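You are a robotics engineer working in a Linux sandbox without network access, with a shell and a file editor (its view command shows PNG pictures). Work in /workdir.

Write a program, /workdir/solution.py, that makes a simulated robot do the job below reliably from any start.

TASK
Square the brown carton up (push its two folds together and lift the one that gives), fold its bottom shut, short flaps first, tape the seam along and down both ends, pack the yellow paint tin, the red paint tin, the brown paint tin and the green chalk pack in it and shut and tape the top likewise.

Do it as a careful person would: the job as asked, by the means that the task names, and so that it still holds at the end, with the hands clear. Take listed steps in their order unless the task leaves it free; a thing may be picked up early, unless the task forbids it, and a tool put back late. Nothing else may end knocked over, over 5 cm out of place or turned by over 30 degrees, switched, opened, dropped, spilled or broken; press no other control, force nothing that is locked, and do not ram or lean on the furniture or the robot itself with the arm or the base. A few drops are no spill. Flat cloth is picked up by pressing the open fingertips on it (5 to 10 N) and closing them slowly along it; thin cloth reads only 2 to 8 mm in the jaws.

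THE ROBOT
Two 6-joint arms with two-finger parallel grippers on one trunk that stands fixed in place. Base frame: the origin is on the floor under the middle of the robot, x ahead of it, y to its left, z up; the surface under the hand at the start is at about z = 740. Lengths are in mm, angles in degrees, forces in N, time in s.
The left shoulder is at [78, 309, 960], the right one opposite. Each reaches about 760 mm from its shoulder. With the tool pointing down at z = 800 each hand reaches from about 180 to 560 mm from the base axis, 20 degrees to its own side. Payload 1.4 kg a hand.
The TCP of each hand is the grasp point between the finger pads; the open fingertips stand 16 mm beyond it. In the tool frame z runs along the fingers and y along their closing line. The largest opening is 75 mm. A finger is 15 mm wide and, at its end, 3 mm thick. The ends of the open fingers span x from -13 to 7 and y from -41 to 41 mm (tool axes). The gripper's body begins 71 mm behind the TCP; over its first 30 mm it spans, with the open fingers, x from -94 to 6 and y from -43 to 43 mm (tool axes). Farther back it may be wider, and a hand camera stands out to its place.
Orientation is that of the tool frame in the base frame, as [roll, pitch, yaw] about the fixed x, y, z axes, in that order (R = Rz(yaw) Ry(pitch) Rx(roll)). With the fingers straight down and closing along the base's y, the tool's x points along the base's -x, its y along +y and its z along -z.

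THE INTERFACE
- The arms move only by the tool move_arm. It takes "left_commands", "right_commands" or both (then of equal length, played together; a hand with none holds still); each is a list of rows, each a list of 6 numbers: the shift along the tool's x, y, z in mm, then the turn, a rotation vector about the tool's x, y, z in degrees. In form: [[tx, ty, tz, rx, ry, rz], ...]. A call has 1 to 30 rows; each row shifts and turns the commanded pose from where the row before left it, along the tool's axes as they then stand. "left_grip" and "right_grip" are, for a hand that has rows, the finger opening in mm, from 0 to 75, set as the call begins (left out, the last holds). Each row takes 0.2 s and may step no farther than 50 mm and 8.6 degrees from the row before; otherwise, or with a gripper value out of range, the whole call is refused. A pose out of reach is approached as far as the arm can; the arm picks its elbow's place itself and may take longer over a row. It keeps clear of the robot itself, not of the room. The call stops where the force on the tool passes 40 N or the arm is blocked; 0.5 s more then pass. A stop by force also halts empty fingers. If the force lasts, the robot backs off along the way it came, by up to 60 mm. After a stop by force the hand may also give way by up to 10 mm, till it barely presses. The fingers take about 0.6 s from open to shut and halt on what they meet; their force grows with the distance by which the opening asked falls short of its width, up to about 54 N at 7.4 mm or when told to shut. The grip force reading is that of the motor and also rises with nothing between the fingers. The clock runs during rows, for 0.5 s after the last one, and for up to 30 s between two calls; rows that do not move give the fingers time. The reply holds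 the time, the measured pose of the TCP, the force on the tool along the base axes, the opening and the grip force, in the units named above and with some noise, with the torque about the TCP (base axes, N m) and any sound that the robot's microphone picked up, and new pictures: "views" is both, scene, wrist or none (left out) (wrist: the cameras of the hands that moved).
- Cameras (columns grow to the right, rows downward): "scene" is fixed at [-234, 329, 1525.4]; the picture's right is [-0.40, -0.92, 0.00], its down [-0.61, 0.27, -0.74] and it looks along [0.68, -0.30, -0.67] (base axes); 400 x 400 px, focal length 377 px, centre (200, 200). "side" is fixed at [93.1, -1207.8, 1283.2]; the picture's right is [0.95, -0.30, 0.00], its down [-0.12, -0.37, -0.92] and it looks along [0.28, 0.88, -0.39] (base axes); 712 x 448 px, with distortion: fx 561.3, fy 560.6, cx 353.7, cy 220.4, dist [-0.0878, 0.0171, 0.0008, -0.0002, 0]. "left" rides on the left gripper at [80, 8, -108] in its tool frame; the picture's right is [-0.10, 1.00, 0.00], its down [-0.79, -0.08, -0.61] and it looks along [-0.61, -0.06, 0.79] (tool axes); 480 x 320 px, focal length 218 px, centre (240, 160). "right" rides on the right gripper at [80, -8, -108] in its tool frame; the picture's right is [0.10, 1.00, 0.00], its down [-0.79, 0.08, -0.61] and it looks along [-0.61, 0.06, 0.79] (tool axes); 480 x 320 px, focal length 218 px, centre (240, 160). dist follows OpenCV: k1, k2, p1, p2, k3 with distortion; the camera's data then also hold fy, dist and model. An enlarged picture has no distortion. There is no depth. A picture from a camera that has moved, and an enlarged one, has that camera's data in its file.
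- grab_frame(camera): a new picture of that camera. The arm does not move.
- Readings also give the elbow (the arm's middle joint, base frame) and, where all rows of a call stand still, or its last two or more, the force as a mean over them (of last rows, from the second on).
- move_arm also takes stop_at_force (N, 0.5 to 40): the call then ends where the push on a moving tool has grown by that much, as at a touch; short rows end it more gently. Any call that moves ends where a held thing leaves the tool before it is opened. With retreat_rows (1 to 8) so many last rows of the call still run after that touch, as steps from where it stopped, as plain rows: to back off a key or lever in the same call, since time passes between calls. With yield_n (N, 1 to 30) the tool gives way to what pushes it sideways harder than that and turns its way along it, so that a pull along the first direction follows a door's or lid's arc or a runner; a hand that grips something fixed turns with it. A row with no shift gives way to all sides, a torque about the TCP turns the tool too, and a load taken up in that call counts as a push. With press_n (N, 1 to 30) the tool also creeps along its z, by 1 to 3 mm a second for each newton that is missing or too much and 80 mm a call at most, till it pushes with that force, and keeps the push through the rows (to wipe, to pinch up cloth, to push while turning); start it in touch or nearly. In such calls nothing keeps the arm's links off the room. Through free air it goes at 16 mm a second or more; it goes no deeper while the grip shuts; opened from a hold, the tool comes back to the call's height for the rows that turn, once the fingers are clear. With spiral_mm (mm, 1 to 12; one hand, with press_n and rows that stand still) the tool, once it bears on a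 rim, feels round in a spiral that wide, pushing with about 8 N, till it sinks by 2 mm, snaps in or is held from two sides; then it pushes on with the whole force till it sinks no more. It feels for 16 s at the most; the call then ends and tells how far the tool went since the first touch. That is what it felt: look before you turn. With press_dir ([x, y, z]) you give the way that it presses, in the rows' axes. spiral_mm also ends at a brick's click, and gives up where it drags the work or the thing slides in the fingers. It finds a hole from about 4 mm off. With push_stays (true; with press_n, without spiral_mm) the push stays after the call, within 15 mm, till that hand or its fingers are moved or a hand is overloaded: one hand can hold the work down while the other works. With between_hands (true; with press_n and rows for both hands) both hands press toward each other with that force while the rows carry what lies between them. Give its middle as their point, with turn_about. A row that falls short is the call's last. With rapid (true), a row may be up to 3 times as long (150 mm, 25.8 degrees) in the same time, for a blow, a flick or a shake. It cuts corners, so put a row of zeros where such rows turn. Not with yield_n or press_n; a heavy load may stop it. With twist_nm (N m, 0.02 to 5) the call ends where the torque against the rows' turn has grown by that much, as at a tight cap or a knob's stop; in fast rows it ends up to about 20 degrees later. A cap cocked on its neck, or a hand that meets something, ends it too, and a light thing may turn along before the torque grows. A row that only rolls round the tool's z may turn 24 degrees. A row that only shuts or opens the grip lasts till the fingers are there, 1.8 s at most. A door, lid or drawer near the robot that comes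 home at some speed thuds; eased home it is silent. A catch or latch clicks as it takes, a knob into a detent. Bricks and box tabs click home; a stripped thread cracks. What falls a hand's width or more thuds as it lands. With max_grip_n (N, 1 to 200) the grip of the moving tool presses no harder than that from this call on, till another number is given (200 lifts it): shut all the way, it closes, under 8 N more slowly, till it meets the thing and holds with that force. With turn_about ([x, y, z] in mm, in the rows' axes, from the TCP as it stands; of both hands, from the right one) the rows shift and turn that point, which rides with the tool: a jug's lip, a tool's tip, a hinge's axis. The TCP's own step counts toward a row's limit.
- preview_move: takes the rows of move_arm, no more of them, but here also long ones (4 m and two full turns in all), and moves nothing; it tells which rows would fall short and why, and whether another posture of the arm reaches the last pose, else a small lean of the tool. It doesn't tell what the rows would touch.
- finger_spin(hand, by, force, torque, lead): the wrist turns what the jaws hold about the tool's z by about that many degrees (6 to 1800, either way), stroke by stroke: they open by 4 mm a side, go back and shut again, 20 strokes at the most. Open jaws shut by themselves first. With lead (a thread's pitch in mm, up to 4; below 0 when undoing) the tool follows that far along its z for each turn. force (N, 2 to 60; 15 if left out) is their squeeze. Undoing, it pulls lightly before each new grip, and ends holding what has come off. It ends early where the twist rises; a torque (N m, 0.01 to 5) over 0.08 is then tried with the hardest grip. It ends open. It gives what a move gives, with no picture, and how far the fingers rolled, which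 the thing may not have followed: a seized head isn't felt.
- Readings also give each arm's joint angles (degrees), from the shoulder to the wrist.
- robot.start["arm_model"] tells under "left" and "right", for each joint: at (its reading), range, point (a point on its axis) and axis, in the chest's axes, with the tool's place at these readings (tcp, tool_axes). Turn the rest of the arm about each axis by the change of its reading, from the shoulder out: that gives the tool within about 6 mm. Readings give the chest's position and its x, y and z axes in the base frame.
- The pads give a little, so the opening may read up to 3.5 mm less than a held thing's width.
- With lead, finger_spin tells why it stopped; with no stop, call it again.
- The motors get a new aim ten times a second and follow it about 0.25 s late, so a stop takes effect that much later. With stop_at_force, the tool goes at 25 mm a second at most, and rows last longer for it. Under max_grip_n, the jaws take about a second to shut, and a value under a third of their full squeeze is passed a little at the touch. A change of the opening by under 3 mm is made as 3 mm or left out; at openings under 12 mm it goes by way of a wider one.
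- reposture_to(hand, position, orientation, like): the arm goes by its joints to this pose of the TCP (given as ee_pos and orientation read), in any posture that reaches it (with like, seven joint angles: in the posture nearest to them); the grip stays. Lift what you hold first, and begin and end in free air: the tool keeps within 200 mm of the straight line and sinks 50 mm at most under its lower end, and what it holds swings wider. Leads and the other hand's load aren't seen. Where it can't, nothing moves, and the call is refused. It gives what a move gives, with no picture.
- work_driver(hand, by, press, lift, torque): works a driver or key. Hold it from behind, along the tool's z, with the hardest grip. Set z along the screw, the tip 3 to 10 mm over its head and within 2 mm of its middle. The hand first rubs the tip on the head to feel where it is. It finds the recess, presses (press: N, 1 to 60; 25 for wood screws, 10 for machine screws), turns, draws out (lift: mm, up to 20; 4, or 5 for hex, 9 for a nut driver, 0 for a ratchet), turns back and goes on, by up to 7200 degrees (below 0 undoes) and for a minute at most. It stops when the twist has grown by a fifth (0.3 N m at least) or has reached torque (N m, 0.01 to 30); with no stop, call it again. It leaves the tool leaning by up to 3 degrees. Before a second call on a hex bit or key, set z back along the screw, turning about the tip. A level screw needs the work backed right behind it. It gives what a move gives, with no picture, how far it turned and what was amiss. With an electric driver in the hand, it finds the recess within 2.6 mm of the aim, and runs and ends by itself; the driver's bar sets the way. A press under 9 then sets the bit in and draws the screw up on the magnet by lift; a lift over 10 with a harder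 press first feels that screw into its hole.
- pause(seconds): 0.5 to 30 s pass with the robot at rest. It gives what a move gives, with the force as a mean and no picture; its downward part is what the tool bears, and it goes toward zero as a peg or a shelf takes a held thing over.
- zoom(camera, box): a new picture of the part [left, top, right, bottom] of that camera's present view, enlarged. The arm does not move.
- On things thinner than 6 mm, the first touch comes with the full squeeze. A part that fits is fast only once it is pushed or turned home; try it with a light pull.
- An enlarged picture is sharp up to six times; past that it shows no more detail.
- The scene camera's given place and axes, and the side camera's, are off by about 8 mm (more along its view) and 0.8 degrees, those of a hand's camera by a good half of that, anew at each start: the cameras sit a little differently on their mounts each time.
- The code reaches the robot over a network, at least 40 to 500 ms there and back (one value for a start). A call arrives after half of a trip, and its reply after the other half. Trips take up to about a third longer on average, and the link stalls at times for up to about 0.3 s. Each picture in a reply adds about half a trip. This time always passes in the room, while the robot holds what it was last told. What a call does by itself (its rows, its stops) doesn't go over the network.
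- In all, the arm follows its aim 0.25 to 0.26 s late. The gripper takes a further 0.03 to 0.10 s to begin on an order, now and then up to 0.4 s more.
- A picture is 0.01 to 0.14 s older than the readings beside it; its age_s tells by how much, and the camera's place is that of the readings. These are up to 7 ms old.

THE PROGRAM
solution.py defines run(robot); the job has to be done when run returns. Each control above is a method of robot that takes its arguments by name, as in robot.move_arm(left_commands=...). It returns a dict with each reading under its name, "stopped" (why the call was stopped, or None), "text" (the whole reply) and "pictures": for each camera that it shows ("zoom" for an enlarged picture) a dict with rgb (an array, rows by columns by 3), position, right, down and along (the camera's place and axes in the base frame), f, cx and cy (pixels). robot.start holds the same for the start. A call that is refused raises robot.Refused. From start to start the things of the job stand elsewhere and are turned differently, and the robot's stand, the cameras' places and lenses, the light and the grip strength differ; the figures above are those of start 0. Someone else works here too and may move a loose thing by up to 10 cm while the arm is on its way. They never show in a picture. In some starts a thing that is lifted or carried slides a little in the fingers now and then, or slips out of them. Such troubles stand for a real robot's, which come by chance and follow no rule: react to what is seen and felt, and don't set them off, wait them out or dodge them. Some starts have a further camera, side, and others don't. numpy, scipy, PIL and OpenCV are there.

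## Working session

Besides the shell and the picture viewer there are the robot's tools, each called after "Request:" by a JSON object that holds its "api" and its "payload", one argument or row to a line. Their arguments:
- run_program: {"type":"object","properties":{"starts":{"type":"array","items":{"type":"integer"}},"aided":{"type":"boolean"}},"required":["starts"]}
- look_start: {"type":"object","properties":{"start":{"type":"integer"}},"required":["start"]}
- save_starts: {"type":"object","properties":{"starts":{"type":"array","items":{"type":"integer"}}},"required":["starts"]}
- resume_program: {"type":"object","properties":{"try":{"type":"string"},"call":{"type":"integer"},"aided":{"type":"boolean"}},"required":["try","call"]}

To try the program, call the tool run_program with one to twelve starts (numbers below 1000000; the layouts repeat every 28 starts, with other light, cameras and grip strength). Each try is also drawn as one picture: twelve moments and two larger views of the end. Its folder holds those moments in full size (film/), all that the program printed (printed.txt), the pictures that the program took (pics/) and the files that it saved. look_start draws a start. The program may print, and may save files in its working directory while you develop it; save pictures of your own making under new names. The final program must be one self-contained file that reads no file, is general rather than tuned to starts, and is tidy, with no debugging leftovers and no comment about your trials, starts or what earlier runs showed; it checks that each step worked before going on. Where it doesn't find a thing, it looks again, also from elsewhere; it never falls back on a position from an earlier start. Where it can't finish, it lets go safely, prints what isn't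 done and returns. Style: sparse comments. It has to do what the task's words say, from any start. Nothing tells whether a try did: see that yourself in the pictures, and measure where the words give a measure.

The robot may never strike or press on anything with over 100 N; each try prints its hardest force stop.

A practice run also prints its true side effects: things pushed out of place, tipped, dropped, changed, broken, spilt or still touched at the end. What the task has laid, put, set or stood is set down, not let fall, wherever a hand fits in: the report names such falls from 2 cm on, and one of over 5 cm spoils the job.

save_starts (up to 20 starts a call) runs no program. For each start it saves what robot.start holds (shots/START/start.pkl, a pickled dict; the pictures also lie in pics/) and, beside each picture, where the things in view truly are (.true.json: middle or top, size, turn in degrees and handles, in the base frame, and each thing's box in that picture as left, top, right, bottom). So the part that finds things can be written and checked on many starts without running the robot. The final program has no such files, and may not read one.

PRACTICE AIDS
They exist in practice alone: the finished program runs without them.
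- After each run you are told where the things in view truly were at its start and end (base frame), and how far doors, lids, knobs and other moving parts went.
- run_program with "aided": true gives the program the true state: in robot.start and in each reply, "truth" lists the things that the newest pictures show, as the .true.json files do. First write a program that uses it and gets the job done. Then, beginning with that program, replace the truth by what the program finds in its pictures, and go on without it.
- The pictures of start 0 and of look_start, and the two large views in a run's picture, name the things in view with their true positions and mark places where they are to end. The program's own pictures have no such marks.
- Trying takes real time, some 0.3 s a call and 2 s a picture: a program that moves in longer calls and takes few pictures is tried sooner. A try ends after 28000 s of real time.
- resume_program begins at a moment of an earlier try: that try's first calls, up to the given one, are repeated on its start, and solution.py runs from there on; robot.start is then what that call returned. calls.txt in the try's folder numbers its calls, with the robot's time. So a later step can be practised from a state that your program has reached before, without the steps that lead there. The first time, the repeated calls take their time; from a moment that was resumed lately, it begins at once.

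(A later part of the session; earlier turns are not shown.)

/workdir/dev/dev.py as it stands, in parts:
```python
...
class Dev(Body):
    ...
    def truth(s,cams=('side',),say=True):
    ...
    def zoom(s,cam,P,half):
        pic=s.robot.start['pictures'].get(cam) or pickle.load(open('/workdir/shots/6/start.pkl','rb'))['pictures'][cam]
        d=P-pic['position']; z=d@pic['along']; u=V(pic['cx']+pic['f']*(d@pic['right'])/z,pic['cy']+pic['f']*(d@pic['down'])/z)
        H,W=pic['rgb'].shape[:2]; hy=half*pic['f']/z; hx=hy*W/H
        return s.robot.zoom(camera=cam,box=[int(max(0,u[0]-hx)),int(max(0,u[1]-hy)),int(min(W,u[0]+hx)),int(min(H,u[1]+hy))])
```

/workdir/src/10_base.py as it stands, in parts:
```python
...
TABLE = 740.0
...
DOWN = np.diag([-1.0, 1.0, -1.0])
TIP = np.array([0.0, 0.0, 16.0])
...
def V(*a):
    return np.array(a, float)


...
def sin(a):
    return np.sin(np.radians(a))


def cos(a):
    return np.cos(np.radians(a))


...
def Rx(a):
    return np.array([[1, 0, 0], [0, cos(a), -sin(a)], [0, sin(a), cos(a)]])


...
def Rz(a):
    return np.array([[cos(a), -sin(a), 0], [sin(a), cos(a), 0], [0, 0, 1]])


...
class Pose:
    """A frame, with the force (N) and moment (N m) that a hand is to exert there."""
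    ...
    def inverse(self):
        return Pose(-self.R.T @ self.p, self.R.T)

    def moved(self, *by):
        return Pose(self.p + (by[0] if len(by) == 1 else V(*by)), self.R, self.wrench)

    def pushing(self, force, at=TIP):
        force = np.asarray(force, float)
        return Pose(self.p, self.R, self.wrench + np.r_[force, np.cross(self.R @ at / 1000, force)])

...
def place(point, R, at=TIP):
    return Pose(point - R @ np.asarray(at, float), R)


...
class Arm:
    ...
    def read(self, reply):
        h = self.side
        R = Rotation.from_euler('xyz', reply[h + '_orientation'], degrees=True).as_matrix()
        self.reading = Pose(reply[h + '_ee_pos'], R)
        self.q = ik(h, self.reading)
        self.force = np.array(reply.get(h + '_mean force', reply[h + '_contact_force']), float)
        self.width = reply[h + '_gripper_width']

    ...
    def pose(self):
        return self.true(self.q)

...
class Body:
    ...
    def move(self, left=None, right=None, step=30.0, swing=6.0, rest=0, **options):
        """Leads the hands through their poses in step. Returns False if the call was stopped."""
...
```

```bash
cd /workdir; ls; ls src dev tools runs; cat src/10_base.py
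```

```text
__pycache__
dev
pics
runs
scratch
shots
solution.py
src
start0
tools
dev:
dev.py
e1.py
e10.py
e11.py
e12.py
e13.py
e14.py
e15.py
e2.py
e3.py
e4.py
e5.py
e6.py
e7.py
e8.py
e9.py
f1.py
f2.py
f3.py
f4.py
kin.py
lib0.py
lib1.py

runs:
003_start1
004_start1
005_start13
005_start2
005_start25
006_start22
007_start25
007_start6
008_start1
009_start6
010_start1
011_start6
012_start6
013_start6
014_start6
015_start6
016_start6
017_start6
018_start6
019_start6
020_start6
021_start6
022_start6
023_start6

src:
10_base.py

tools:
b.sh
calfit.py
calfit2.py
mont.py
tops.py
ut.py
v.sh
import cv2
import numpy as np
from scipy.ndimage import map_coordinates
from scipy.optimize import least_squares, minimize
from scipy.spatial.transform import Rotation

TABLE = 740.0
SIDE = {'left': 1, 'right': -1}
LIMITS = np.array([[-148, 173], [-88, 118], [37, 175], [-88, 88], [2, 178], [-118, 118]], float)
STIFFNESS = np.array([80, 80, 80, 10.5, 10.5, 10])
DOWN = np.diag([-1.0, 1.0, -1.0])
TIP = np.array([0.0, 0.0, 16.0])
UP = np.array([0.0, 0.0, 1.0])


class Trouble(Exception):
    pass


def V(*a):
    return np.array(a, float)


def unit(v):
    return v / np.linalg.norm(v, axis=-1, keepdims=True)


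def sin(a):
    return np.sin(np.radians(a))


def cos(a):
    return np.cos(np.radians(a))


def atan(y, x):
    return np.degrees(np.arctan2(y, x))


def wrap(a, period=360):
    return (a + period / 2) % period - period / 2


def Rx(a):
    return np.array([[1, 0, 0], [0, cos(a), -sin(a)], [0, sin(a), cos(a)]])


def Ry(a):
    return np.array([[cos(a), 0, sin(a)], [0, 1, 0], [-sin(a), 0, cos(a)]])


def Rz(a):
    return np.array([[cos(a), -sin(a), 0], [sin(a), cos(a), 0], [0, 0, 1]])


def turn(vector):
    return cv2.Rodrigues(np.radians(np.array(vector, float)))[0]


def rotvec(R):
    return Rotation.from_matrix(R).as_rotvec(degrees=True)


class Pose:
    """A frame, with the force (N) and moment (N m) that a hand is to exert there."""

    def __init__(self, p, R=np.eye(3), wrench=np.zeros(6)):
        self.p, self.R, self.wrench = np.array(p, float), R, wrench

    def __matmul__(self, other):
        return Pose(self.p + self.R @ other.p, self.R @ other.R)

    def __call__(self, *point):
        return np.asarray(point[0] if len(point) == 1 else point, float) @ self.R.T + self.p

    def inverse(self):
        return Pose(-self.R.T @ self.p, self.R.T)

    def moved(self, *by):
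        return Pose(self.p + (by[0] if len(by) == 1 else V(*by)), self.R, self.wrench)

    def pushing(self, force, at=TIP):
        force = np.asarray(force, float)
        return Pose(self.p, self.R, self.wrench + np.r_[force, np.cross(self.R @ at / 1000, force)])

    def toward(self, other, t):
        return Pose(self.p + t * (other.p - self.p), turn(t * rotvec(other.R @ self.R.T)) @ self.R,
                    self.wrench + t * (other.wrench - self.wrench))


def place(point, R, at=TIP):
    return Pose(point - R @ np.asarray(at, float), R)


# ---------------------------------------------------------------- arms

def chain(side, q):
    s = SIDE[side]
    base = V(60, 300 * s, 960)
    R = Rz(-s * q[0])
    points, axes = [base, base + 20 * R[:, 0]], [-s * UP] + [R[:, 1]] * 3
    for angle, link in zip(q[1:4], ((0, 0, 264), (-60, 0, 245), (0, 0, 74))):
        R = R @ Ry(angle)
        points.append(points[-1] + R @ link)
    axes.append(-s * R[:, 0])
    R = R @ Rx(-s * (q[4] - 90)) @ Rz(-s * q[5])
    points.append(points[-1])
    axes.append(-s * R[:, 2])
    return Pose(points[-1] + R @ (44, 0, 166.3), R), np.array(points), np.array(axes)


def fk(side, q):
    return chain(side, q)[0]


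def ik(side, pose):
    s = SIDE[side]
    wrist = pose(-44, 0, -166.3) - V(60, 300 * s, 960)
    bearing = atan(wrist[1], wrist[0])
    M = Rz(-bearing) @ pose.R
    yaw = -np.degrees(np.arcsin(np.clip(M[1, 2], -1, 1)))
    pitch = wrap(atan(M[0, 2], M[2, 2]) - 120) + 120
    N = Rx(-yaw) @ Ry(-pitch) @ M
    x, y = np.hypot(*wrist[:2]) - 20 - 74 * sin(pitch), wrist[2] - 74 * cos(pitch)
    upper, fore = 264, np.hypot(60, 245)
    c = (x * x + y * y - upper ** 2 - fore ** 2) / (2 * upper * fore)
    bend = np.degrees(np.arccos(np.clip(c, -1, 1)))
    shoulder = atan(x, y) - atan(fore * sin(bend), upper + fore * cos(bend))
    elbow = bend + 13.76 - 200 * max(0, c - 1)
    return V(-s * bearing, shoulder, elbow, pitch - shoulder - elbow, 90 - s * yaw, -s * atan(N[1, 0], N[0, 0]))


def torques(side, q, wrench):
    tool, points, axes = chain(side, q)
    return (axes * (np.cross((tool.p - points) / 1000, wrench[:3]) + wrench[3:])).sum(1)


def slack(q):
    return float(np.minimum(q - LIMITS[:, 0], LIMITS[:, 1] - q).min())


class Arm:
    def __init__(self, side, reply):
        self.side = side
        self.offset, self.base, self.tool = np.zeros(6), np.zeros(3), np.zeros(3)
        self.friction = V(0.5, 0.55, 0.5, 0.3, 0.3, 0.3)
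        self.load = None
        self.read(reply)
        self.reset()

    def read(self, reply):
        h = self.side
        R = Rotation.from_euler('xyz', reply[h + '_orientation'], degrees=True).as_matrix()
        self.reading = Pose(reply[h + '_ee_pos'], R)
        self.q = ik(h, self.reading)
        self.force = np.array(reply.get(h + '_mean force', reply[h + '_contact_force']), float)
        self.width = reply[h + '_gripper_width']

    def reset(self):
        self.command, self.aim = self.reading, self.pose
        self.q_aim, self.heading = self.q, np.zeros(6)

    def true(self, q):
        pose = fk(self.side, q + self.offset)
        return Pose(pose(self.tool) + self.base, pose.R)

    @property
    def pose(self):
        return self.true(self.q)

    def joints(self, pose):
        return ik(self.side, Pose(pose(-self.tool) - self.base, pose.R)) - self.offset

    def steer(self, pose):
        """The command that makes the soft joints rest at this pose under its wrench, their load and friction."""
        if self.load:
            pose = pose.pushing(self.load[0] * UP, self.load[1])
        q = self.joints(pose)
        if slack(q) < 0: print('LIMIT', self.side, pose.p, q)  #DEV
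        q = np.clip(q, *LIMITS.T)
        self.heading = np.clip(self.heading + (q - self.q_aim) / 0.3, -1, 1)
        self.q_aim = q
        q = q + self.heading * self.friction + np.degrees(torques(self.side, q, pose.wrench) / STIFFNESS)
        if slack(q) < -1: print('LIMITF', self.side, pose.p, q)  #DEV
        return fk(self.side, np.clip(q, *LIMITS.T))

    def row(self, command):
        step = self.command.inverse() @ command
        self.command = command
        return np.r_[step.p, rotvec(step.R)]


class Body:
    def __init__(self, robot):
        self.robot, self.reply = robot, robot.start
        self.arms = {h: Arm(h, robot.start) for h in SIDE}
        self.left, self.right = self.arms['left'], self.arms['right']

    def take(self, reply):
        self.reply = reply
        for arm in self.arms.values():
            arm.read(reply)
        return reply

    def move(self, left=None, right=None, step=30.0, swing=6.0, rest=0, **options):
        """Leads the hands through their poses in step. Returns False if the call was stopped."""
        ways = {h: list(w) if isinstance(w, (list, tuple)) else [w]
                for h, w in (('left', left), ('right', right)) if w is not None}
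        for h in SIDE:
            if h + '_grip' in options:
                ways.setdefault(h, [self.arms[h].aim])
        commands = {h: [] for h in ways}
        for i in range(max(map(len, ways.values()))):
            legs = {h: (self.arms[h].aim, w[min(i, len(w) - 1)]) for h, w in ways.items()}
            n = int(np.ceil(max(max(np.linalg.norm(b.p - a.p) / step, np.linalg.norm(rotvec(b.R @ a.R.T)) / swing,
                                    np.linalg.norm((b.wrench - a.wrench)[:3]) / 3, 1) for a, b in legs.values())))
            for h, (a, b) in legs.items():
                commands[h] += [self.arms[h].steer(a.toward(b, k / n)) for k in range(1, n + 1)]
                self.arms[h].aim = b
        return self.send(commands, rest, **options)

    def send(self, commands, rest=0, **options):
        rows = {h: [] for h in commands}
        for poses in zip(*commands.values()):
            starts = [self.arms[h].command for h in commands]
            n = int(np.ceil(max(max(np.linalg.norm(b.p - a.p) / 49, np.linalg.norm(rotvec(b.R @ a.R.T)) / 8.4, 1)
                                for a, b in zip(starts, poses))))
            for h, a, b in zip(commands, starts, poses):
                rows[h] += [self.arms[h].row(a.toward(b, k / n)).tolist() for k in range(1, n + 1)]
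        for h in rows:
            rows[h] += [[0.0] * 6] * rest
        count = len(next(iter(rows.values())))
        views = options.pop('views', None)
        for i in range(0, count, 30):
            if views and i + 30 >= count:
                options['views'] = views
            reply = self.take(self.robot.move_arm(**{h + '_commands': r[i:i + 30] for h, r in rows.items()}, **options))
            if reply['stopped']:
                print('STOP', reply['stopped'])  #DEV
                for h in rows:
                    self.arms[h].reset()
                return False
        return True
```

```bash
cd /workdir; cat dev/dev.py; cat dev/f4.py; cat tools/b.sh tools/v.sh
```

```text
import pickle, os, copy
np.set_printoptions(precision=1, suppress=True, linewidth=200)
CAL6={'right':dict(offset=V(-0.34,0.21,0.34,1.38,-0.88,1.85),tool=V(2.5,-1,0),base=V(12.29,-2.78,-2.29)),
      'left':dict(offset=V(-0.4,-0.81,1.12,-1.98,0.08,-2.24),tool=V(6,1,-1),base=V(-5.69,1.11,0.51))}
class Counter:
    def __init__(s,robot,n=0): s._r=robot; s.n=n; s.start=robot.start; s.Refused=robot.Refused
    def __getattr__(s,k):
        f=getattr(s._r,k)
        def g(**kw):
            r=f(**kw); s.n+=1; return r
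        return g
def dump(o):
    if isinstance(o,Pose): return ('POSE',o.p,o.R,o.wrench)
    if isinstance(o,dict): return {k:dump(v) for k,v in o.items()}
    return o
def undump(o):
    if isinstance(o,tuple) and len(o)==4 and isinstance(o[0],str) and o[0]=='POSE': return Pose(*o[1:])
    if isinstance(o,dict): return {k:undump(v) for k,v in o.items()}
    return o
class Dev(Body):
    def __init__(s,robot,state=None,cal=CAL6):
        super().__init__(Counter(robot,state[1] if state else 0)); s.states={}; s.keep={}; s.jlog=[]
        for h,a in s.arms.items(): a.__dict__.update(cal[h]); a.reset()
        if state:
            s.states={k:v for k,v in pickle.load(open(f'/workdir/runs/{state[0]}/states.pkl','rb')).items() if k<=state[1]}
            st=undump(s.states[max(s.states)]); s.keep=st['keep']
            for h,a in s.arms.items(): a.__dict__.update(st[h])
    def send(s,commands,rest=0,say=False,tr=False,**o):
        ok=super().send(commands,rest,**o)
        s.states[s.robot.n]=dump(dict(keep=dict(s.keep),**{h:dict(a.__dict__) for h,a in s.arms.items()})); pickle.dump(s.states,open('states.pkl','wb'))
        for h in commands:
            a=s.arms[h]; s.jlog.append((h,a.q-a.q_aim,a.heading,a.aim.wrench))
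            if say: print(' ',s.robot.n,h[0],'p',a.pose.p,'err',a.pose.p-a.aim.p,'rot',rotvec(a.pose.R@a.aim.R.T),'F',a.force,'w',a.width)
        for l in s.reply['text'].split('\n'):
            if 'ound' in l or 'heard' in l: print('  ',s.robot.n,l)
        pickle.dump(s.jlog,open('jlog.pkl','wb'))
        if tr: s.truth()
        return ok
    def truth(s,cams=('side',),say=True):
        s.th=getattr(s,'th',{}); o={}
        for c in cams:
            for t in s.robot.grab_frame(camera=c).get('truth',[]):
                n=t['name'].replace('brown carton ',''); s.th[n]=t
                if 'now' in t:
                    if n in('left wall','right wall'): o['th']=f"th={t['now']:.0f}"
                    elif 'flap' in n and abs(t['now'])>2.5: o[n]=''.join(w[0] for w in n.replace('back','k').split()[:2])+f"={t['now']:.0f}"
                elif n in('brown carton','inside','red tape gun'): o[n]=f"{n[:5]}{[int(x) for x in t.get('centre',t.get('top'))]}y{t['yaw']:.0f}t{t.get('tilt','')}"
                elif 'tin' not in n and 'chalk' not in n: o[n]=str(t)
        if say: print('  T',s.robot.n,*sorted(o.values()))
        return s.th
    def zoom(s,cam,P,half):
        pic=s.robot.start['pictures'].get(cam) or pickle.load(open('/workdir/shots/6/start.pkl','rb'))['pictures'][cam]
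        d=P-pic['position']; z=d@pic['along']; u=V(pic['cx']+pic['f']*(d@pic['right'])/z,pic['cy']+pic['f']*(d@pic['down'])/z)
        H,W=pic['rgb'].shape[:2]; hy=half*pic['f']/z; hx=hy*W/H
        return s.robot.zoom(camera=cam,box=[int(max(0,u[0]-hx)),int(max(0,u[1]-hy)),int(min(W,u[0]+hx)),int(min(H,u[1]+hy))])
def run(robot):
    b=Dev(robot)
    C=Pose((420,-60,TABLE),Rz(-90)); U=C.R
    def L(lean,F,u=-103,z=3,N=2): return place(C(u,0,z),Rx(-lean)@DOWN,(0,0,16)).pushing(U@V(F,0,-N))
    def Rr(lean,F,z,out=0,N=0): return place(C(241+out,0,z),Rx(lean)@Rz(-90)@DOWN,(6,0,16)).pushing(U@V(-F,0,-N-F*z/340))
    b.move(L(20,0,-110,100,0),Rr(0,0,100,12),left_grip=0,right_grip=60)
    b.move(L(20,0,-110,15,0),Rr(0,0,15,12))
    b.move(L(20,0,-110),Rr(0,0,2,12,1),step=6)
    F=21; ci=lambda p: C.inverse()(p)
    for aL,NL in ((20,8),(8,8)):
      for aR in (0,6):
        for zR in (0,2,4,6):
            b.move([L(aL,0,-112,10,0),L(aL,0,-106,3,NL)],[Rr(aR,0,10,10),Rr(aR,0,0,10,4)],step=8,swing=4)
            zt=ci(b.right.pose(6,0,16))[2]; zl=ci(b.left.pose(TIP))[2]
            b.move(right=[Rr(aR,0,zt+zR,10),Rr(aR,3,zt+zR,-3)],step=6)
            z0=ci(b.right.pose(6,0,16))[2]
            b.move(L(aL,F,-106,3,NL),Rr(aR,F,zt+zR,-3))
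            z1=ci(b.right.pose(6,0,16))[2]; t=b.truth(say=False); c0=t['brown carton']['centre'][2],t['right wall']['centre'][2],t['left wall']['now']
            b.move(right=[Rr(aR,F,zt+zR+16,-3)]*3,step=6)
            t=b.truth(say=False); Lp,Rp=b.left.pose,b.right.pose
            print(f'aL {aL} aR {aR} zR {zR}: table L {zl:.1f} R {zt:.1f} touch {z0-zt:.1f} sq {z1-zt:.1f}',c0,'th',t['left wall']['now'],'tilt',t['brown carton']['tilt'],t['brown carton']['centre'][2],'L',ci(Lp(TIP))[::2],'R',ci(Rp(6,0,16))[::2])
            b.move(right=Rr(aR,F,zt+zR,-3),step=8); b.move([L(aL,0,-106,3,NL),L(aL,0,-112,6,0)],[Rr(aR,0,zt+zR,0),Rr(aR,0,zt+zR,10)])
            t=b.truth(say=False)['brown carton']; C=Pose((*t['centre'][:2],TABLE),Rz(t['yaw'])); U=C.R
#!/bin/bash
cd /workdir; cat src/10_base.py dev/dev.py "$@" > solution.py; python3 -m py_compile solution.py
#!/bin/bash
# v.sh cols scale pattern... : montage from the newest run (or $D)
cd /workdir; rm -f scratch/a.png; D=${D:-$(ls -dt runs/*/|head -1)}; c=$1; s=$2; shift 2; F=(); for p in "$@"; do F+=($(eval ls $D/pics/$p.png)); done
python3 tools/mont.py scratch/a.png $c $s "${F[@]}"
```

View /workdir/start0/pics/000_side.png

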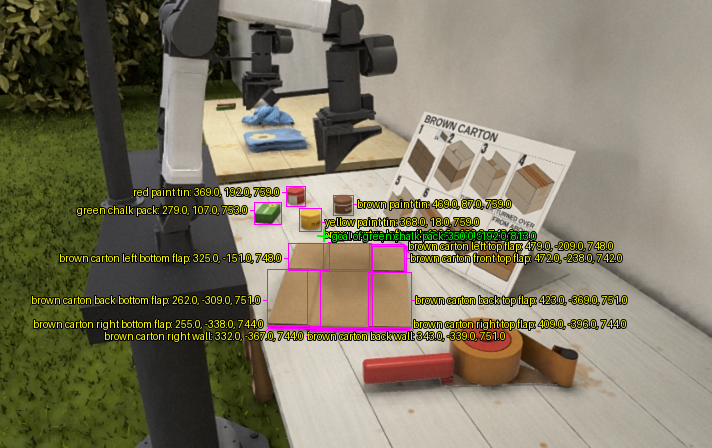

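```bash
cd /workdir; cat shots/6/pics/*side.true.json | python3 -c "
import sys,json
d=json.load(sys.stdin)
for t in (d if isinstance(d,list) else d.get('things',d)): print(t)
"; cat runs/023_start6/printed.txt; cat dev/f2.py; cat dev/e9.py
```

```text
{'name': 'brown carton', 'centre': [420.0, -60.0, 742.0], 'size': [200.0, 101.0, 4.0], 'yaw': -90.0, 'tilt': 0, 'foot_top_z': [740.0, 743.0]}
{'name': 'yellow paint tin', 'centre': [457.0, 199.0, 759.0], 'size': [50.0, 50.0, 38.0], 'yaw': 2.0, 'tilt': 0, 'foot_top_z': [740.0, 778.0], 'box': [321, 232, 341, 251]}
{'name': 'brown carton inside', 'top': [375.0, -60.0, 813.0], 'size': [188.0, 128.0], 'yaw': -90.0}
{'name': 'red paint tin', 'centre': [604.0, 130.0, 759.0], 'size': [50.0, 50.0, 38.0], 'yaw': -175.0, 'tilt': 0, 'foot_top_z': [740.0, 778.0], 'box': [384, 235, 404, 255]}
{'name': 'brown paint tin', 'centre': [474.0, 302.0, 759.0], 'size': [50.0, 50.0, 38.0], 'yaw': -159.0, 'tilt': 0, 'foot_top_z': [740.0, 778.0], 'box': [320, 222, 338, 235]}
{'name': 'green chalk pack', 'centre': [342.0, 296.0, 753.0], 'size': [75.0, 45.0, 26.0], 'yaw': -70.0, 'tilt': 0, 'foot_top_z': [740.0, 766.0], 'box': [269, 229, 296, 246]}
{'name': 'brown carton left bottom flap', 'centre': [338.0, -30.0, 748.0], 'handles': [[310.0, -52.0, 749.0]], 'moves': 'turns', 'axis': [0.0, -1.0, 0.03], 'pivot': [373.0, -30.0, 748.0], 'now': 0.0, 'shut_open': [90.0, 0.0], 'box': [279, 268, 320, 291]}
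{'name': 'brown carton front bottom flap', 'centre': [334.0, -60.0, 742.0], 'handles': [[306.0, -28.0, 742.0]], 'moves': 'turns', 'axis': [0.0, 1.0, 0.0], 'pivot': [369.0, -60.0, 742.0], 'now': 0.0, 'shut_open': [90.0, 0.0], 'box': [277, 273, 290, 306]}
{'name': 'brown carton left wall', 'centre': [420.0, -30.0, 748.0], 'moves': 'turns', 'axis': [-1.0, 0.0, 0.0], 'pivot': [420.0, -100.0, 749.0], 'now': 2.0, 'shut_open': [90.0, 0.0], 'box': [310, 265, 364, 287]}
{'name': 'brown carton back bottom flap', 'centre': [334.0, -200.0, 751.0], 'handles': [[306.0, -232.0, 751.0]], 'moves': 'turns', 'axis': [0.0, -1.0, 0.0], 'pivot': [369.0, -200.0, 751.0], 'now': 0.0, 'shut_open': [90.0, 0.0], 'box': [285, 287, 341, 333]}
{'name': 'brown carton right bottom flap', 'centre': [338.0, -230.0, 744.0], 'handles': [[310.0, -208.0, 743.0]], 'moves': 'turns', 'axis': [0.0, 1.0, -0.03], 'pivot': [373.0, -230.0, 744.0], 'now': -0.0, 'shut_open': [90.0, 0.0], 'box': [301, 328, 342, 334]}
{'name': 'brown carton back wall', 'centre': [420.0, -200.0, 751.0], 'moves': 'turns', 'axis': [-1.0, 0.0, 0.0], 'pivot': [420.0, -300.0, 749.0], 'now': 178.0, 'shut_open': [90.0, 0.0], 'box': [319, 283, 397, 328]}
{'name': 'brown carton left top flap', 'centre': [502.0, -30.0, 748.0], 'handles': [[530.0, -30.0, 748.0]], 'moves': 'turns', 'axis': [0.0, 1.0, -0.03], 'pivot': [467.0, -30.0, 748.0], 'now': 0.0, 'shut_open': [90.0, 0.0], 'box': [349, 263, 397, 283]}
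{'name': 'brown carton front top flap', 'centre': [506.0, -60.0, 742.0], 'handles': [[534.0, -60.0, 742.0]], 'moves': 'turns', 'axis': [0.0, -1.0, 0.0], 'pivot': [471.0, -60.0, 742.0], 'now': 0.0, 'shut_open': [90.0, 0.0]}
{'name': 'brown carton right wall', 'centre': [420.0, -230.0, 744.0], 'moves': 'turns', 'axis': [-1.0, 0.0, 0.0], 'pivot': [420.0, -160.0, 743.0], 'now': 2.0, 'shut_open': [90.0, 0.0], 'box': [342, 322, 395, 330]}
{'name': 'brown carton back top flap', 'centre': [506.0, -200.0, 751.0], 'handles': [[534.0, -200.0, 751.0]], 'moves': 'turns', 'axis': [0.0, 1.0, 0.0], 'pivot': [471.0, -200.0, 751.0], 'now': 0.0, 'shut_open': [90.0, 0.0], 'box': [367, 280, 434, 322]}
aL 20 aR 0 zR 0: table L 2.2 R -4.9 touch 0.9 sq 1.9 (742.0, 744.0, 2.0) th 2.0 tilt 2 746.0 L [-103.7    4.9] R [226.5  10.5]
aL 20 aR 0 zR 2: table L 2.1 R -5.0 touch 1.4 sq 2.1 (742.0, 744.0, 2.0) th 2.0 tilt 2 746.0 L [-107.     5.1] R [223.3  11.7]
aL 20 aR 0 zR 4: table L 2.1 R -5.0 touch 1.7 sq 2.4 (742.0, 744.0, 2.0) th 2.0 tilt 2 746.0 L [-105.4    4.9] R [224.6  12.4]
aL 20 aR 0 zR 6: table L 1.9 R -5.0 touch 2.8 sq 3.4 (742.0, 744.0, 2.0) th 2.0 tilt 2 746.0 L [-104.7    4.7] R [225.5  13. ]
aL 20 aR 6 zR 0: table L 1.9 R -3.2 touch 1.5 sq 2.5 (742.0, 744.0, 2.0) th 2.0 tilt 2 746.0 L [-106.2    4.6] R [224.2  11.8]
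aL 20 aR 6 zR 2: table L 1.8 R -3.0 touch 1.7 sq 2.7 (742.0, 744.0, 2.0) th 2.0 tilt 2 747.0 L [-106.8    4.3] R [223.6  14.9]
aL 20 aR 6 zR 4: table L 1.9 R -3.5 touch 4.4 sq 4.3 (742.0, 744.0, 2.0) th 2.0 tilt 2 746.0 L [-107.5    4.4] R [222.8  15.4]
aL 20 aR 6 zR 6: table L 1.6 R -3.5 touch 6.8 sq 8.0 (742.0, 744.0, 2.0) th 7.8 tilt 0 742.0 L [-107.3    4.1] R [222.7  19.4]
aL 8 aR 0 zR 0: table L 1.5 R -5.0 touch 1.6 sq 2.5 (742.0, 744.0, 2.0) th 2.0 tilt 2 746.0 L [-105.1    3.4] R [225.9  10.9]
aL 8 aR 0 zR 2: table L 1.5 R -4.8 touch 1.4 sq 2.3 (742.0, 744.0, 2.0) th 2.0 tilt 2 746.0 L [-106.3    3.1] R [224.5  11.6]
aL 8 aR 0 zR 4: table L 1.7 R -4.8 touch 2.6 sq 3.6 (742.0, 744.0, 2.0) th 2.0 tilt 2 746.0 L [-105.7    3.4] R [225.3  14.1]
aL 8 aR 0 zR 6: table L 1.5 R -5.0 touch 3.2 sq 4.4 (742.0, 744.0, 2.0) th 2.0 tilt 3 746.0 L [-107.    3.] R [224.1  14.7]
aL 8 aR 6 zR 0: table L 1.3 R -3.1 touch 1.4 sq 2.6 (742.0, 744.0, 2.0) th 2.0 tilt 2 745.0 L [-107.     2.9] R [224.2  11.8]
aL 8 aR 6 zR 2: table L 1.3 R -3.5 touch 3.0 sq 4.4 (742.0, 744.0, 2.0) th 2.0 tilt 2 746.0 L [-107.7    2.9] R [223.3  15. ]
aL 8 aR 6 zR 4: table L 1.2 R -3.6 touch 4.0 sq 5.3 (742.0, 744.0, 2.0) th 2.0 tilt 2 746.0 L [-106.     2.8] R [225.1  15.8]
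aL 8 aR 6 zR 6: table L 1.1 R -3.4 touch 6.6 sq 8.6 (742.0, 744.0, 2.0) th 2.0 tilt 2 746.0 L [-105.5    2.7] R [225.2  19.7]
def run(robot):
    b=Dev(robot)
    C=Pose((420,-60,TABLE),Rz(-90)); U=C.R
    def L(u,z,F,lean=20,N=3): return place(C(u,0,z),Rx(-lean)@DOWN,(0,0,16)).pushing(U@V(F,0,-N))
    def Rr(th,F,N=0,out=0):
        fold=V(101+140*cos(th)+out,0,140*sin(th)); d=unit(fold+V(100,0,0))
        return place(C(fold),Rz(-90)@DOWN,(6,0,16)).pushing(U@(-F*d-V(0,0,N)))
    def R2(th,F,N=0,out=0):
        fold=V(103+140*cos(th)+out,0,140*sin(th)+5); d=unit(fold+V(100,0,0)); at=V(-30,0,-15)
        return place(C(fold),Rx(np.interp(th,[50,100,140],[15,0,0]))@Rz(90)@DOWN,at).pushing(U@(-F*d-V(0,0,N)),at)
    b.move(L(-110,100,0,N=0),Rr(0,0,out=12).moved(0,0,100),left_grip=0,right_grip=60,say=1)
    b.move(L(-110,15,0,N=0),Rr(0,0,out=12).moved(0,0,15),say=1)
    b.move(L(-110,2,0),Rr(0,0,N=1,out=12),step=6,say=1)
    C=C.moved(U@V(-7,0,0))
    b.move(L(-103,2,0),Rr(0,3,N=1),step=6,say=1)
    b.move(L(-103,2,20),Rr(0,20,N=1),say=1)
    force=lambda th: np.interp(th,[0,12,25,40,60,100,115,140],[20,20,14,9,6,5,2,0])
    down=lambda th: np.interp(th,[95,115,140],[0,8,6])
    cur=0
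    for th in (8,16,40,85):
        ths=np.linspace(cur,th,int((th-cur)/4)+2)[1:]; cur=th
        b.move([L(-103,2,force(t),np.interp(t,[30,110],[20,50])) for t in ths],[Rr(t,force(t)) for t in ths],step=12,tr=1)
    b.move(L(-103,2,0,35),[Rr(t,0,out=(85-t)/3) for t in range(80,24,-5)],step=15,tr=1)
    b.move(right=[Rr(25,0,out=30).moved(0,0,100),place(C(260,0,170),DOWN),R2(45,0,out=45).moved(0,0,50),R2(40,0,out=25)],say=1)
    cur=40
    for th in (60,90,112,128,145):
        ths=np.linspace(cur,th,int((th-cur)/4)+2)[1:]; cur=th
        if th==128: b.move([L(-120,10,0,50,0),L(-200,100,0,40,0),L(-260,200,0,20,0)],tr=1)
        b.move([L(-103,2,min(force(t),5),np.interp(t,[30,110],[35,50])) for t in ths] if th<=112 else None,[R2(t,min(force(t),5),down(t)) for t in ths],step=12,tr=1,say=1)
    b.move(right=[R2(t,0,out=max(0,110-t)) for t in range(140,70,-5)],tr=1)
def run(robot):
    b=TBot(robot)
    C=V(420,-60,740); U=Rz(-90); aL=22
    w=lambda u,v,z: C+U@V(u,v,z)
    RL=Rx(-aL)@DOWN; RR=Rz(-90)@DOWN
    L=lambda u,z,F: push('left',at(w(u,0,z),RL,(0,-3,16)),U@V(F,0,-2),TIP)
    def Rr(u,z,F,Fz=None): return push('right',at(w(u,0,z),RR,(6,0,16)),U@V(-F,0,-F*z/(u+100) if Fz is None else Fz),TIP)
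    b.mv(left=[L(-125,100,0)],right=[Rr(265,100,0)],lg_=0,rg=60,say=False)
    b.mv(left=[L(-112,10,0),L(-112,-1,0)],right=[Rr(255,10,0),Rr(255,-1,0)],say=False)
    F=20
    b.mv(left=[L(-104,-1,0),L(-101,-1,5),L(-101,-1,F)],right=[Rr(247,-1,0),Rr(243,0,5),Rr(243,0,F)],say=False,step=15,turn=3)
    def rep(r):
        for h,loc in (('left',(0,-3,16)),('right',(6,0,16))):
            p,R=b.true(h); print('    ',h,'tip',U.T@(p+R@V(*loc)-C),'F',U.T@V(*r[h+'_contact_force']))
    for th,F in ((8,20),(12,20),(16,19),(20,17),(25,14),(30,12),(40,9),(50,7),(60,6),(70,5),(80,5),(90,5),(100,5)):
        t=np.radians(th); u=103+140*np.cos(t); z=140*np.sin(t)-5
        print('== th',th,'F',F,'u,z',round(u),round(z))
        r=b.mv(left=[L(-101,-1,F)]*2,right=[Rr(u,z,F)]*2,views='scene',tr=True,step=8,turn=1.5,say=False); rep(r)
        if th in (30,60,100): b.grab('side')
    r=b.mv(left=[L(-101,-1,0),L(-115,5,0)],right=[Rr(u+30,z,0),Rr(u+90,z,0)],views='scene',tr=True,step=10,turn=2,say=False); rep(r)
    b.r.pause(seconds=10); b.n+=1; b.truth(); b.grab('side')
```

```bash
cd /workdir; python3 - <<'E'
import re
s=open('src/10_base.py').read()
s=s.replace("""        self.q_aim, self.heading = self.q, np.zeros(6)
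""","""        self.q_aim, self.heading, self.bias = self.q, np.zeros(6), np.zeros(6)
""")
s=s.replace("""        self.q_aim = q
        q = q + self.heading * self.friction + np.degrees""","""        self.bias = self.bias * np.exp(-np.abs(q - self.q_aim).max() / 30)
        self.q_aim = q
        q = q + self.bias + self.heading * self.friction + np.degrees""")
s=s.replace("""    def row(self, command):""","""    def trim(self):
        error = self.q_aim - self.q
        wrong = np.abs(error) > 0.06
        self.heading = np.where(wrong & (self.heading * np.sign(error) < 0.6), 0.6 * np.sign(error), self.heading)
        self.bias = np.clip(self.bias + wrong * error, -2.5, 2.5)

    def row(self, command):""")
s=s.replace("""    def send(self, commands""","""    def settle(self, *hands, within=0.7):
        \"\"\"Takes out what the joints fall short of their aim in free air.\"\"\"
        for _ in range(5):
            arms = [a for a in map(self.arms.get, hands) if np.linalg.norm(a.pose.p - a.aim.p) > within]
            if not arms:
                break
            for arm in arms:
                arm.trim()
            self.move(**{arm.side: arm.aim for arm in arms})

    def send(self, commands""")
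open('src/10_base.py','w').write(s)
E
cat > dev/f5.py <<'E'
def run(robot):
    b=Dev(robot)
    C=Pose((420,-60,TABLE),Rz(-90)); U=C.R
    def L(lean,F,u=-103,z=3,N=2): return place(C(u,0,z),Rx(-lean)@DOWN,(0,0,16)).pushing(U@V(F,0,-N))
    def geo(k):
        if k=='A': return Rx(10)@Rz(-90)@DOWN,V(6,0,16),60,12*sin(10)
        if k=='B': return Rx(30)@DOWN,V(0,3,16),0,3
    def Rr(k,F,z,out=0,N=0):
        R,at,_,_=geo(k); return place(C(241+out,0,z),R,at).pushing(U@V(-F,0,-N-F*max(0,z-4)/340))
    b.move(L(30,0,-110,100,0),Rr('A',0,100,12),left_grip=0,right_grip=60)
    ci=lambda p: C.inverse()(p)
    for k in 'AB':
      _,at,g,h0=geo(k)
      b.move(L(30,0,-115,30,0),Rr(k,0,40,20),right_grip=g)
      for F in (21,):
        for zR in (5,6.5,8,9.5,11):
            b.move([L(30,0,-110,10,0),L(30,0,-105,3,8)],[Rr(k,0,10,10),Rr(k,0,0,10,4)],step=8,swing=4)
            zt=ci(b.right.pose(at))[2]-h0; zl=ci(b.left.pose(TIP))[2]
            n0=b.robot.n
            b.move(right=[Rr(k,0,zt+zR,10),Rr(k,0,zt+zR,3)],step=6); b.settle('right'); n1=b.robot.n-n0
            z00=ci(b.right.pose(at))
            b.move(right=Rr(k,4,zt+zR,-5),step=3)
            z0=ci(b.right.pose(at))
            if z0[0]<222: print(k,zR,'over',z0); b.move(right=[Rr(k,0,25,-5),Rr(k,0,25,10)]); continue
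            b.move(L(30,F,-106,3,8),Rr(k,F,zt+zR,-5))
            z1=ci(b.right.pose(at))
            b.move(right=[Rr(k,F,zt+zR+20,-5)]*3,step=6)
            t=b.truth(say=False); Lp,Rp=b.left.pose,b.right.pose
            print(f'{k} zR {zR} n{n1}: table L {zl:.1f} R {zt:.1f} air {z00[2]-zt:.1f} touch {z0[2]-zt:.1f} u {z0[0]:.0f} sq {z1[2]-zt:.1f} u {z1[0]:.0f}','th',t['left wall']['now'],'tilt',t['brown carton']['tilt'],t['brown carton']['centre'][2],'L',ci(Lp(TIP))[::2],'R',ci(Rp(at))[::2])
            b.move(right=Rr(k,F,zt+zR+2,-5),step=8); b.move([L(30,0,-106,3,8),L(30,0,-112,6,0)],[Rr(k,0,zt+zR+4,0),Rr(k,0,zt+zR+8,10)])
            t=b.truth(say=False)['brown carton']; C=Pose((*t['centre'][:2],TABLE),Rz(t['yaw'])); U=C.R
E
tools/b.sh dev/f5.py
```

```text
(no output)
```

Request:
{"api": "run_program", "payload": {
  "starts": [6],
  "aided": true
}}

```text
start 6: the program ran to its end; ended at 155 s after 131 calls; force stops 0; side effects: none; picture: runs/024_start6/film.png
truly, at the start (base frame, mm): brown carton middle [420.0, -60.0, 742.0], turned -90.0 degrees; yellow paint tin middle [457.0, 199.0, 759.0], turned 2.0 degrees; brown carton inside top [375.0, -60.0, 813.0], turned -90.0 degrees; red paint tin middle [604.0, 130.0, 759.0], turned -175.0 degrees; brown paint tin middle [474.0, 302.0, 759.0], turned -159.0 degrees; green chalk pack middle [342.0, 296.0, 753.0], turned -70.0 degrees; brown carton left bottom flap middle [338.0, -30.0, 748.0], turned to 0.0 degrees (shut 90.0, open 0.0); brown carton front bottom flap middle [334.0, -60.0, 742.0], turned to 0.0 degrees (shut 90.0, open 0.0); brown carton left wall middle [420.0, -30.0, 748.0], turned to 2.0 degrees (shut 90.0, open 0.0); brown carton back bottom flap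 middle [334.0, -200.0, 751.0], turned to 0.0 degrees (shut 90.0, open 0.0); brown carton right bottom flap middle [338.0, -230.0, 744.0], turned to -0.0 degrees (shut 90.0, open 0.0); brown carton back wall middle [420.0, -200.0, 751.0], turned to 178.0 degrees (shut 90.0, open 0.0); brown carton left top flap middle [502.0, -30.0, 748.0], turned to 0.0 degrees (shut 90.0, open 0.0); brown carton front top flap middle [506.0, -60.0, 742.0], turned to 0.0 degrees (shut 90.0, open 0.0); brown carton right wall middle [420.0, -230.0, 744.0], turned to 2.0 degrees (shut 90.0, open 0.0); brown carton back top flap middle [506.0, -200.0, 751.0], turned to 0.0 degrees (shut 90.0, open 0.0)
truly, at the end (base frame, mm): brown carton middle [424.0, -30.0, 742.0], turned -92.0 degrees; yellow paint tin middle [457.0, 199.0, 759.0], turned 2.0 degrees; brown carton inside top [379.0, -29.0, 813.0], turned -92.0 degrees; red paint tin middle [604.0, 130.0, 759.0], turned -175.0 degrees; brown paint tin middle [474.0, 302.0, 759.0], turned -159.0 degrees; green chalk pack middle [342.0, 296.0, 753.0], turned -70.0 degrees; brown carton left wall middle [424.0, 0.0, 748.0], turned to 2.0 degrees (shut 90.0, open 0.0); brown carton right wall middle [419.0, -201.0, 744.0], turned to 2.0 degrees (shut 90.0, open 0.0); brown carton left top flap middle [507.0, -3.0, 748.0], turned to 0.0 degrees (shut 90.0, open 0.0); brown carton left bottom flap middle [342.0, 2.0, 748.0], turned to 0.0 degrees (shut 90.0, open 0.0); brown carton back wall middle [420.0, -170.0, 751.0], turned to 178.0 degrees (shut 90.0, open 0.0); brown carton right bottom flap middle [337.0, -198.0, 744.0], turned to -0.0 degrees (shut 90.0, open 0.0); brown carton right top flap middle [501.0, -203.0, 744.0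], turned to -0.0 degrees (shut 90.0, open 0.0); brown carton front top flap middle [510.0, -33.0, 742.0], turned to 0.0 degrees (shut 90.0, open 0.0); brown carton front bottom flap middle [337.0, -28.0, 742.0], turned to 0.2 degrees (shut 90.0, open 0.0); brown carton back bottom flap middle [334.0, -168.0, 751.0], turned to 0.0 degrees (shut 90.0, open 0.0)
truly, parts that move: brown carton left bottom flap turns from 90 (shut) to 0 (open) degrees: 0 at the start, 0 to 0 on the way, 0 at the end; brown carton front bottom flap turns from 90 (shut) to 0 (open) degrees: 0 at the start, 0 to 0.2 on the way, 0.2 at the end; brown carton left wall turns from 90 (shut) to 0 (open) degrees: 2 at the start, 2 to 11.3 on the way, 2 at the end; brown carton back bottom flap turns from 90 (shut) to 0 (open) degrees: 0 at the start, 0 to 0 on the way, 0 at the end; brown carton right bottom flap turns from 90 (shut) to 0 (open) degrees: -0 at the start, -0 to -0 on the way, -0 at the end; brown carton back wall turns from 90 (shut) to 0 (open) degrees: 178 at the start, 168.7 to 178 on the way, 178 at the end; brown carton left top flap turns from 90 (shut) to 0 (open) degrees: 0 at the start, 0 to 0 on the way, 0 at the end; brown carton front top flap turns from 90 (shut) to 0 (open) degrees: 0 at the start, 0 to 0 on the way, 0 at the end
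A zR 5 n6: table L 2.2 R -0.9 air 5.0 touch 6.6 u 231 sq 7.5 u 226 th 10.2 tilt 0 742.0 L [-103.7    5.1] R [225.   25.5]
A zR 6.5 n6: table L 2.1 R -2.0 air 7.5 touch 8.5 u 232 sq 9.1 u 226 th 10.1 tilt 0 742.0 L [-102.8    5.4] R [226.   25.3]
A zR 8 n6: table L 2.3 R -2.2 air 7.5 touch 7.2 u 232 sq 8.6 u 226 th 11.3 tilt 0 742.0 L [-103.1    5.1] R [224.9  28.4]
A 9.5 over [220.6  -3.4   9.9]
A 11 over [219.1  -2.1  13.3]
B zR 5 n4: table L 2.1 R -5.8 air 4.9 touch 7.0 u 233 sq 7.2 u 227 th 2.0 tilt 3 747.0 L [-104.3    5. ] R [227.4  19. ]
B zR 6.5 n6: table L 2.1 R -5.6 air 6.8 touch 7.6 u 233 sq 9.5 u 227 th 2.0 tilt 4 748.0 L [-103.7    5. ] R [226.9  22.8]
B zR 8 n6: table L 2.0 R -5.4 air 8.5 touch 8.3 u 234 sq 9.5 u 228 th 2.0 tilt 3 747.0 L [-103.3    5. ] R [228.3  21.8]
B zR 9.5 n6: table L 2.0 R -5.6 air 11.0 touch 10.4 u 233 sq 11.5 u 227 th 9.0 tilt 0 742.0 L [-104.7    4.9] R [226.6  23.3]
B zR 11 n6: table L 2.0 R -5.7 air 11.5 touch 13.5 u 231 sq 14.2 u 226 th 8.5 tilt 0 742.0 L [-105.8    4.8] R [225.5  25. ]
```

```bash
cd /workdir; cat > dev/f6.py <<'E'
def run(robot):
    b=Dev(robot)
    C=Pose((420,-60,TABLE),Rz(-90)); U=C.R
    ci=lambda p: C.inverse()(p)
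    EDGE=V(0,3,16)
    def L(u,z,F=0,N=0,lean=30): return place(C(u,0,z),Rx(-lean)@DOWN).pushing(U@V(F,0,-N))
    def R(u,z,F=0,N=0,lean=30): return place(C(u,0,z),Rx(lean)@DOWN,EDGE).pushing(U@V(-F,0,-N))
    b.move(L(-112,100),R(255,100),left_grip=0,right_grip=0)
    b.move([L(-112,12),L(-106,2,0,8)],[R(252,12),R(252,0,0,4)],step=15)
    zt=ci(b.right.pose(EDGE))[2]-3
    b.move(right=[R(252,zt+11.5),R(244,zt+11.5)],step=6); b.settle('right')
    b.move(right=R(234,zt+11.5,4),step=3,say=1)
    b.move(L(-106,2,21,8),R(234,zt+11.5,21),say=1)
    u0=ci(b.right.pose(EDGE))[0]+7; z0=zt+11.5-5
    print('u0',u0)
    def arc(th,scale=1,out=0):
        H=np.interp(th,[0,12,25,40,60,95,105,120,145],[21,21,14,9,6,4.5,3.2,2,1])*scale
        N=np.interp(th,[0,12,25,40,60,95,105,120,145],[0,1.8,2.6,2.7,2.8,3.5,6,6,4.5])*scale
        return R(u0-140+140*cos(th)-H/3+out,z0+140*sin(th),H,N)
    cur=2
    for th in (12,40,70,95,105,120,135,145):
        ths=np.linspace(cur,th,int((th-cur)/4)+2)[1:]; cur=th
        if th==120: b.move([L(-130,10,lean=50),L(-200,60,lean=45),L(-250,160,lean=30)],tr=1)
        b.move([L(-106,2,np.interp(t,[12,40,95,105],[21,9,4,0]),np.interp(t,[12,60],[8,3]),np.interp(t,[40,100],[30,48])) for t in ths] if th<=105 else None,[arc(t) for t in ths],step=12,say=1)
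        b.truth(); print('   fold',ci(b.right.pose(EDGE)))
        if th in (70,120,145): b.zoom('side',b.right.pose.p,150)
    b.move(right=[arc(t,max(0,(t-100)/45),max(0,100-t)) for t in range(140,74,-5)],tr=1)
    b.move(right=b.right.aim.moved(0,-40,60),tr=1)
E
tools/b.sh dev/f6.py
```

```text
(no output)
```

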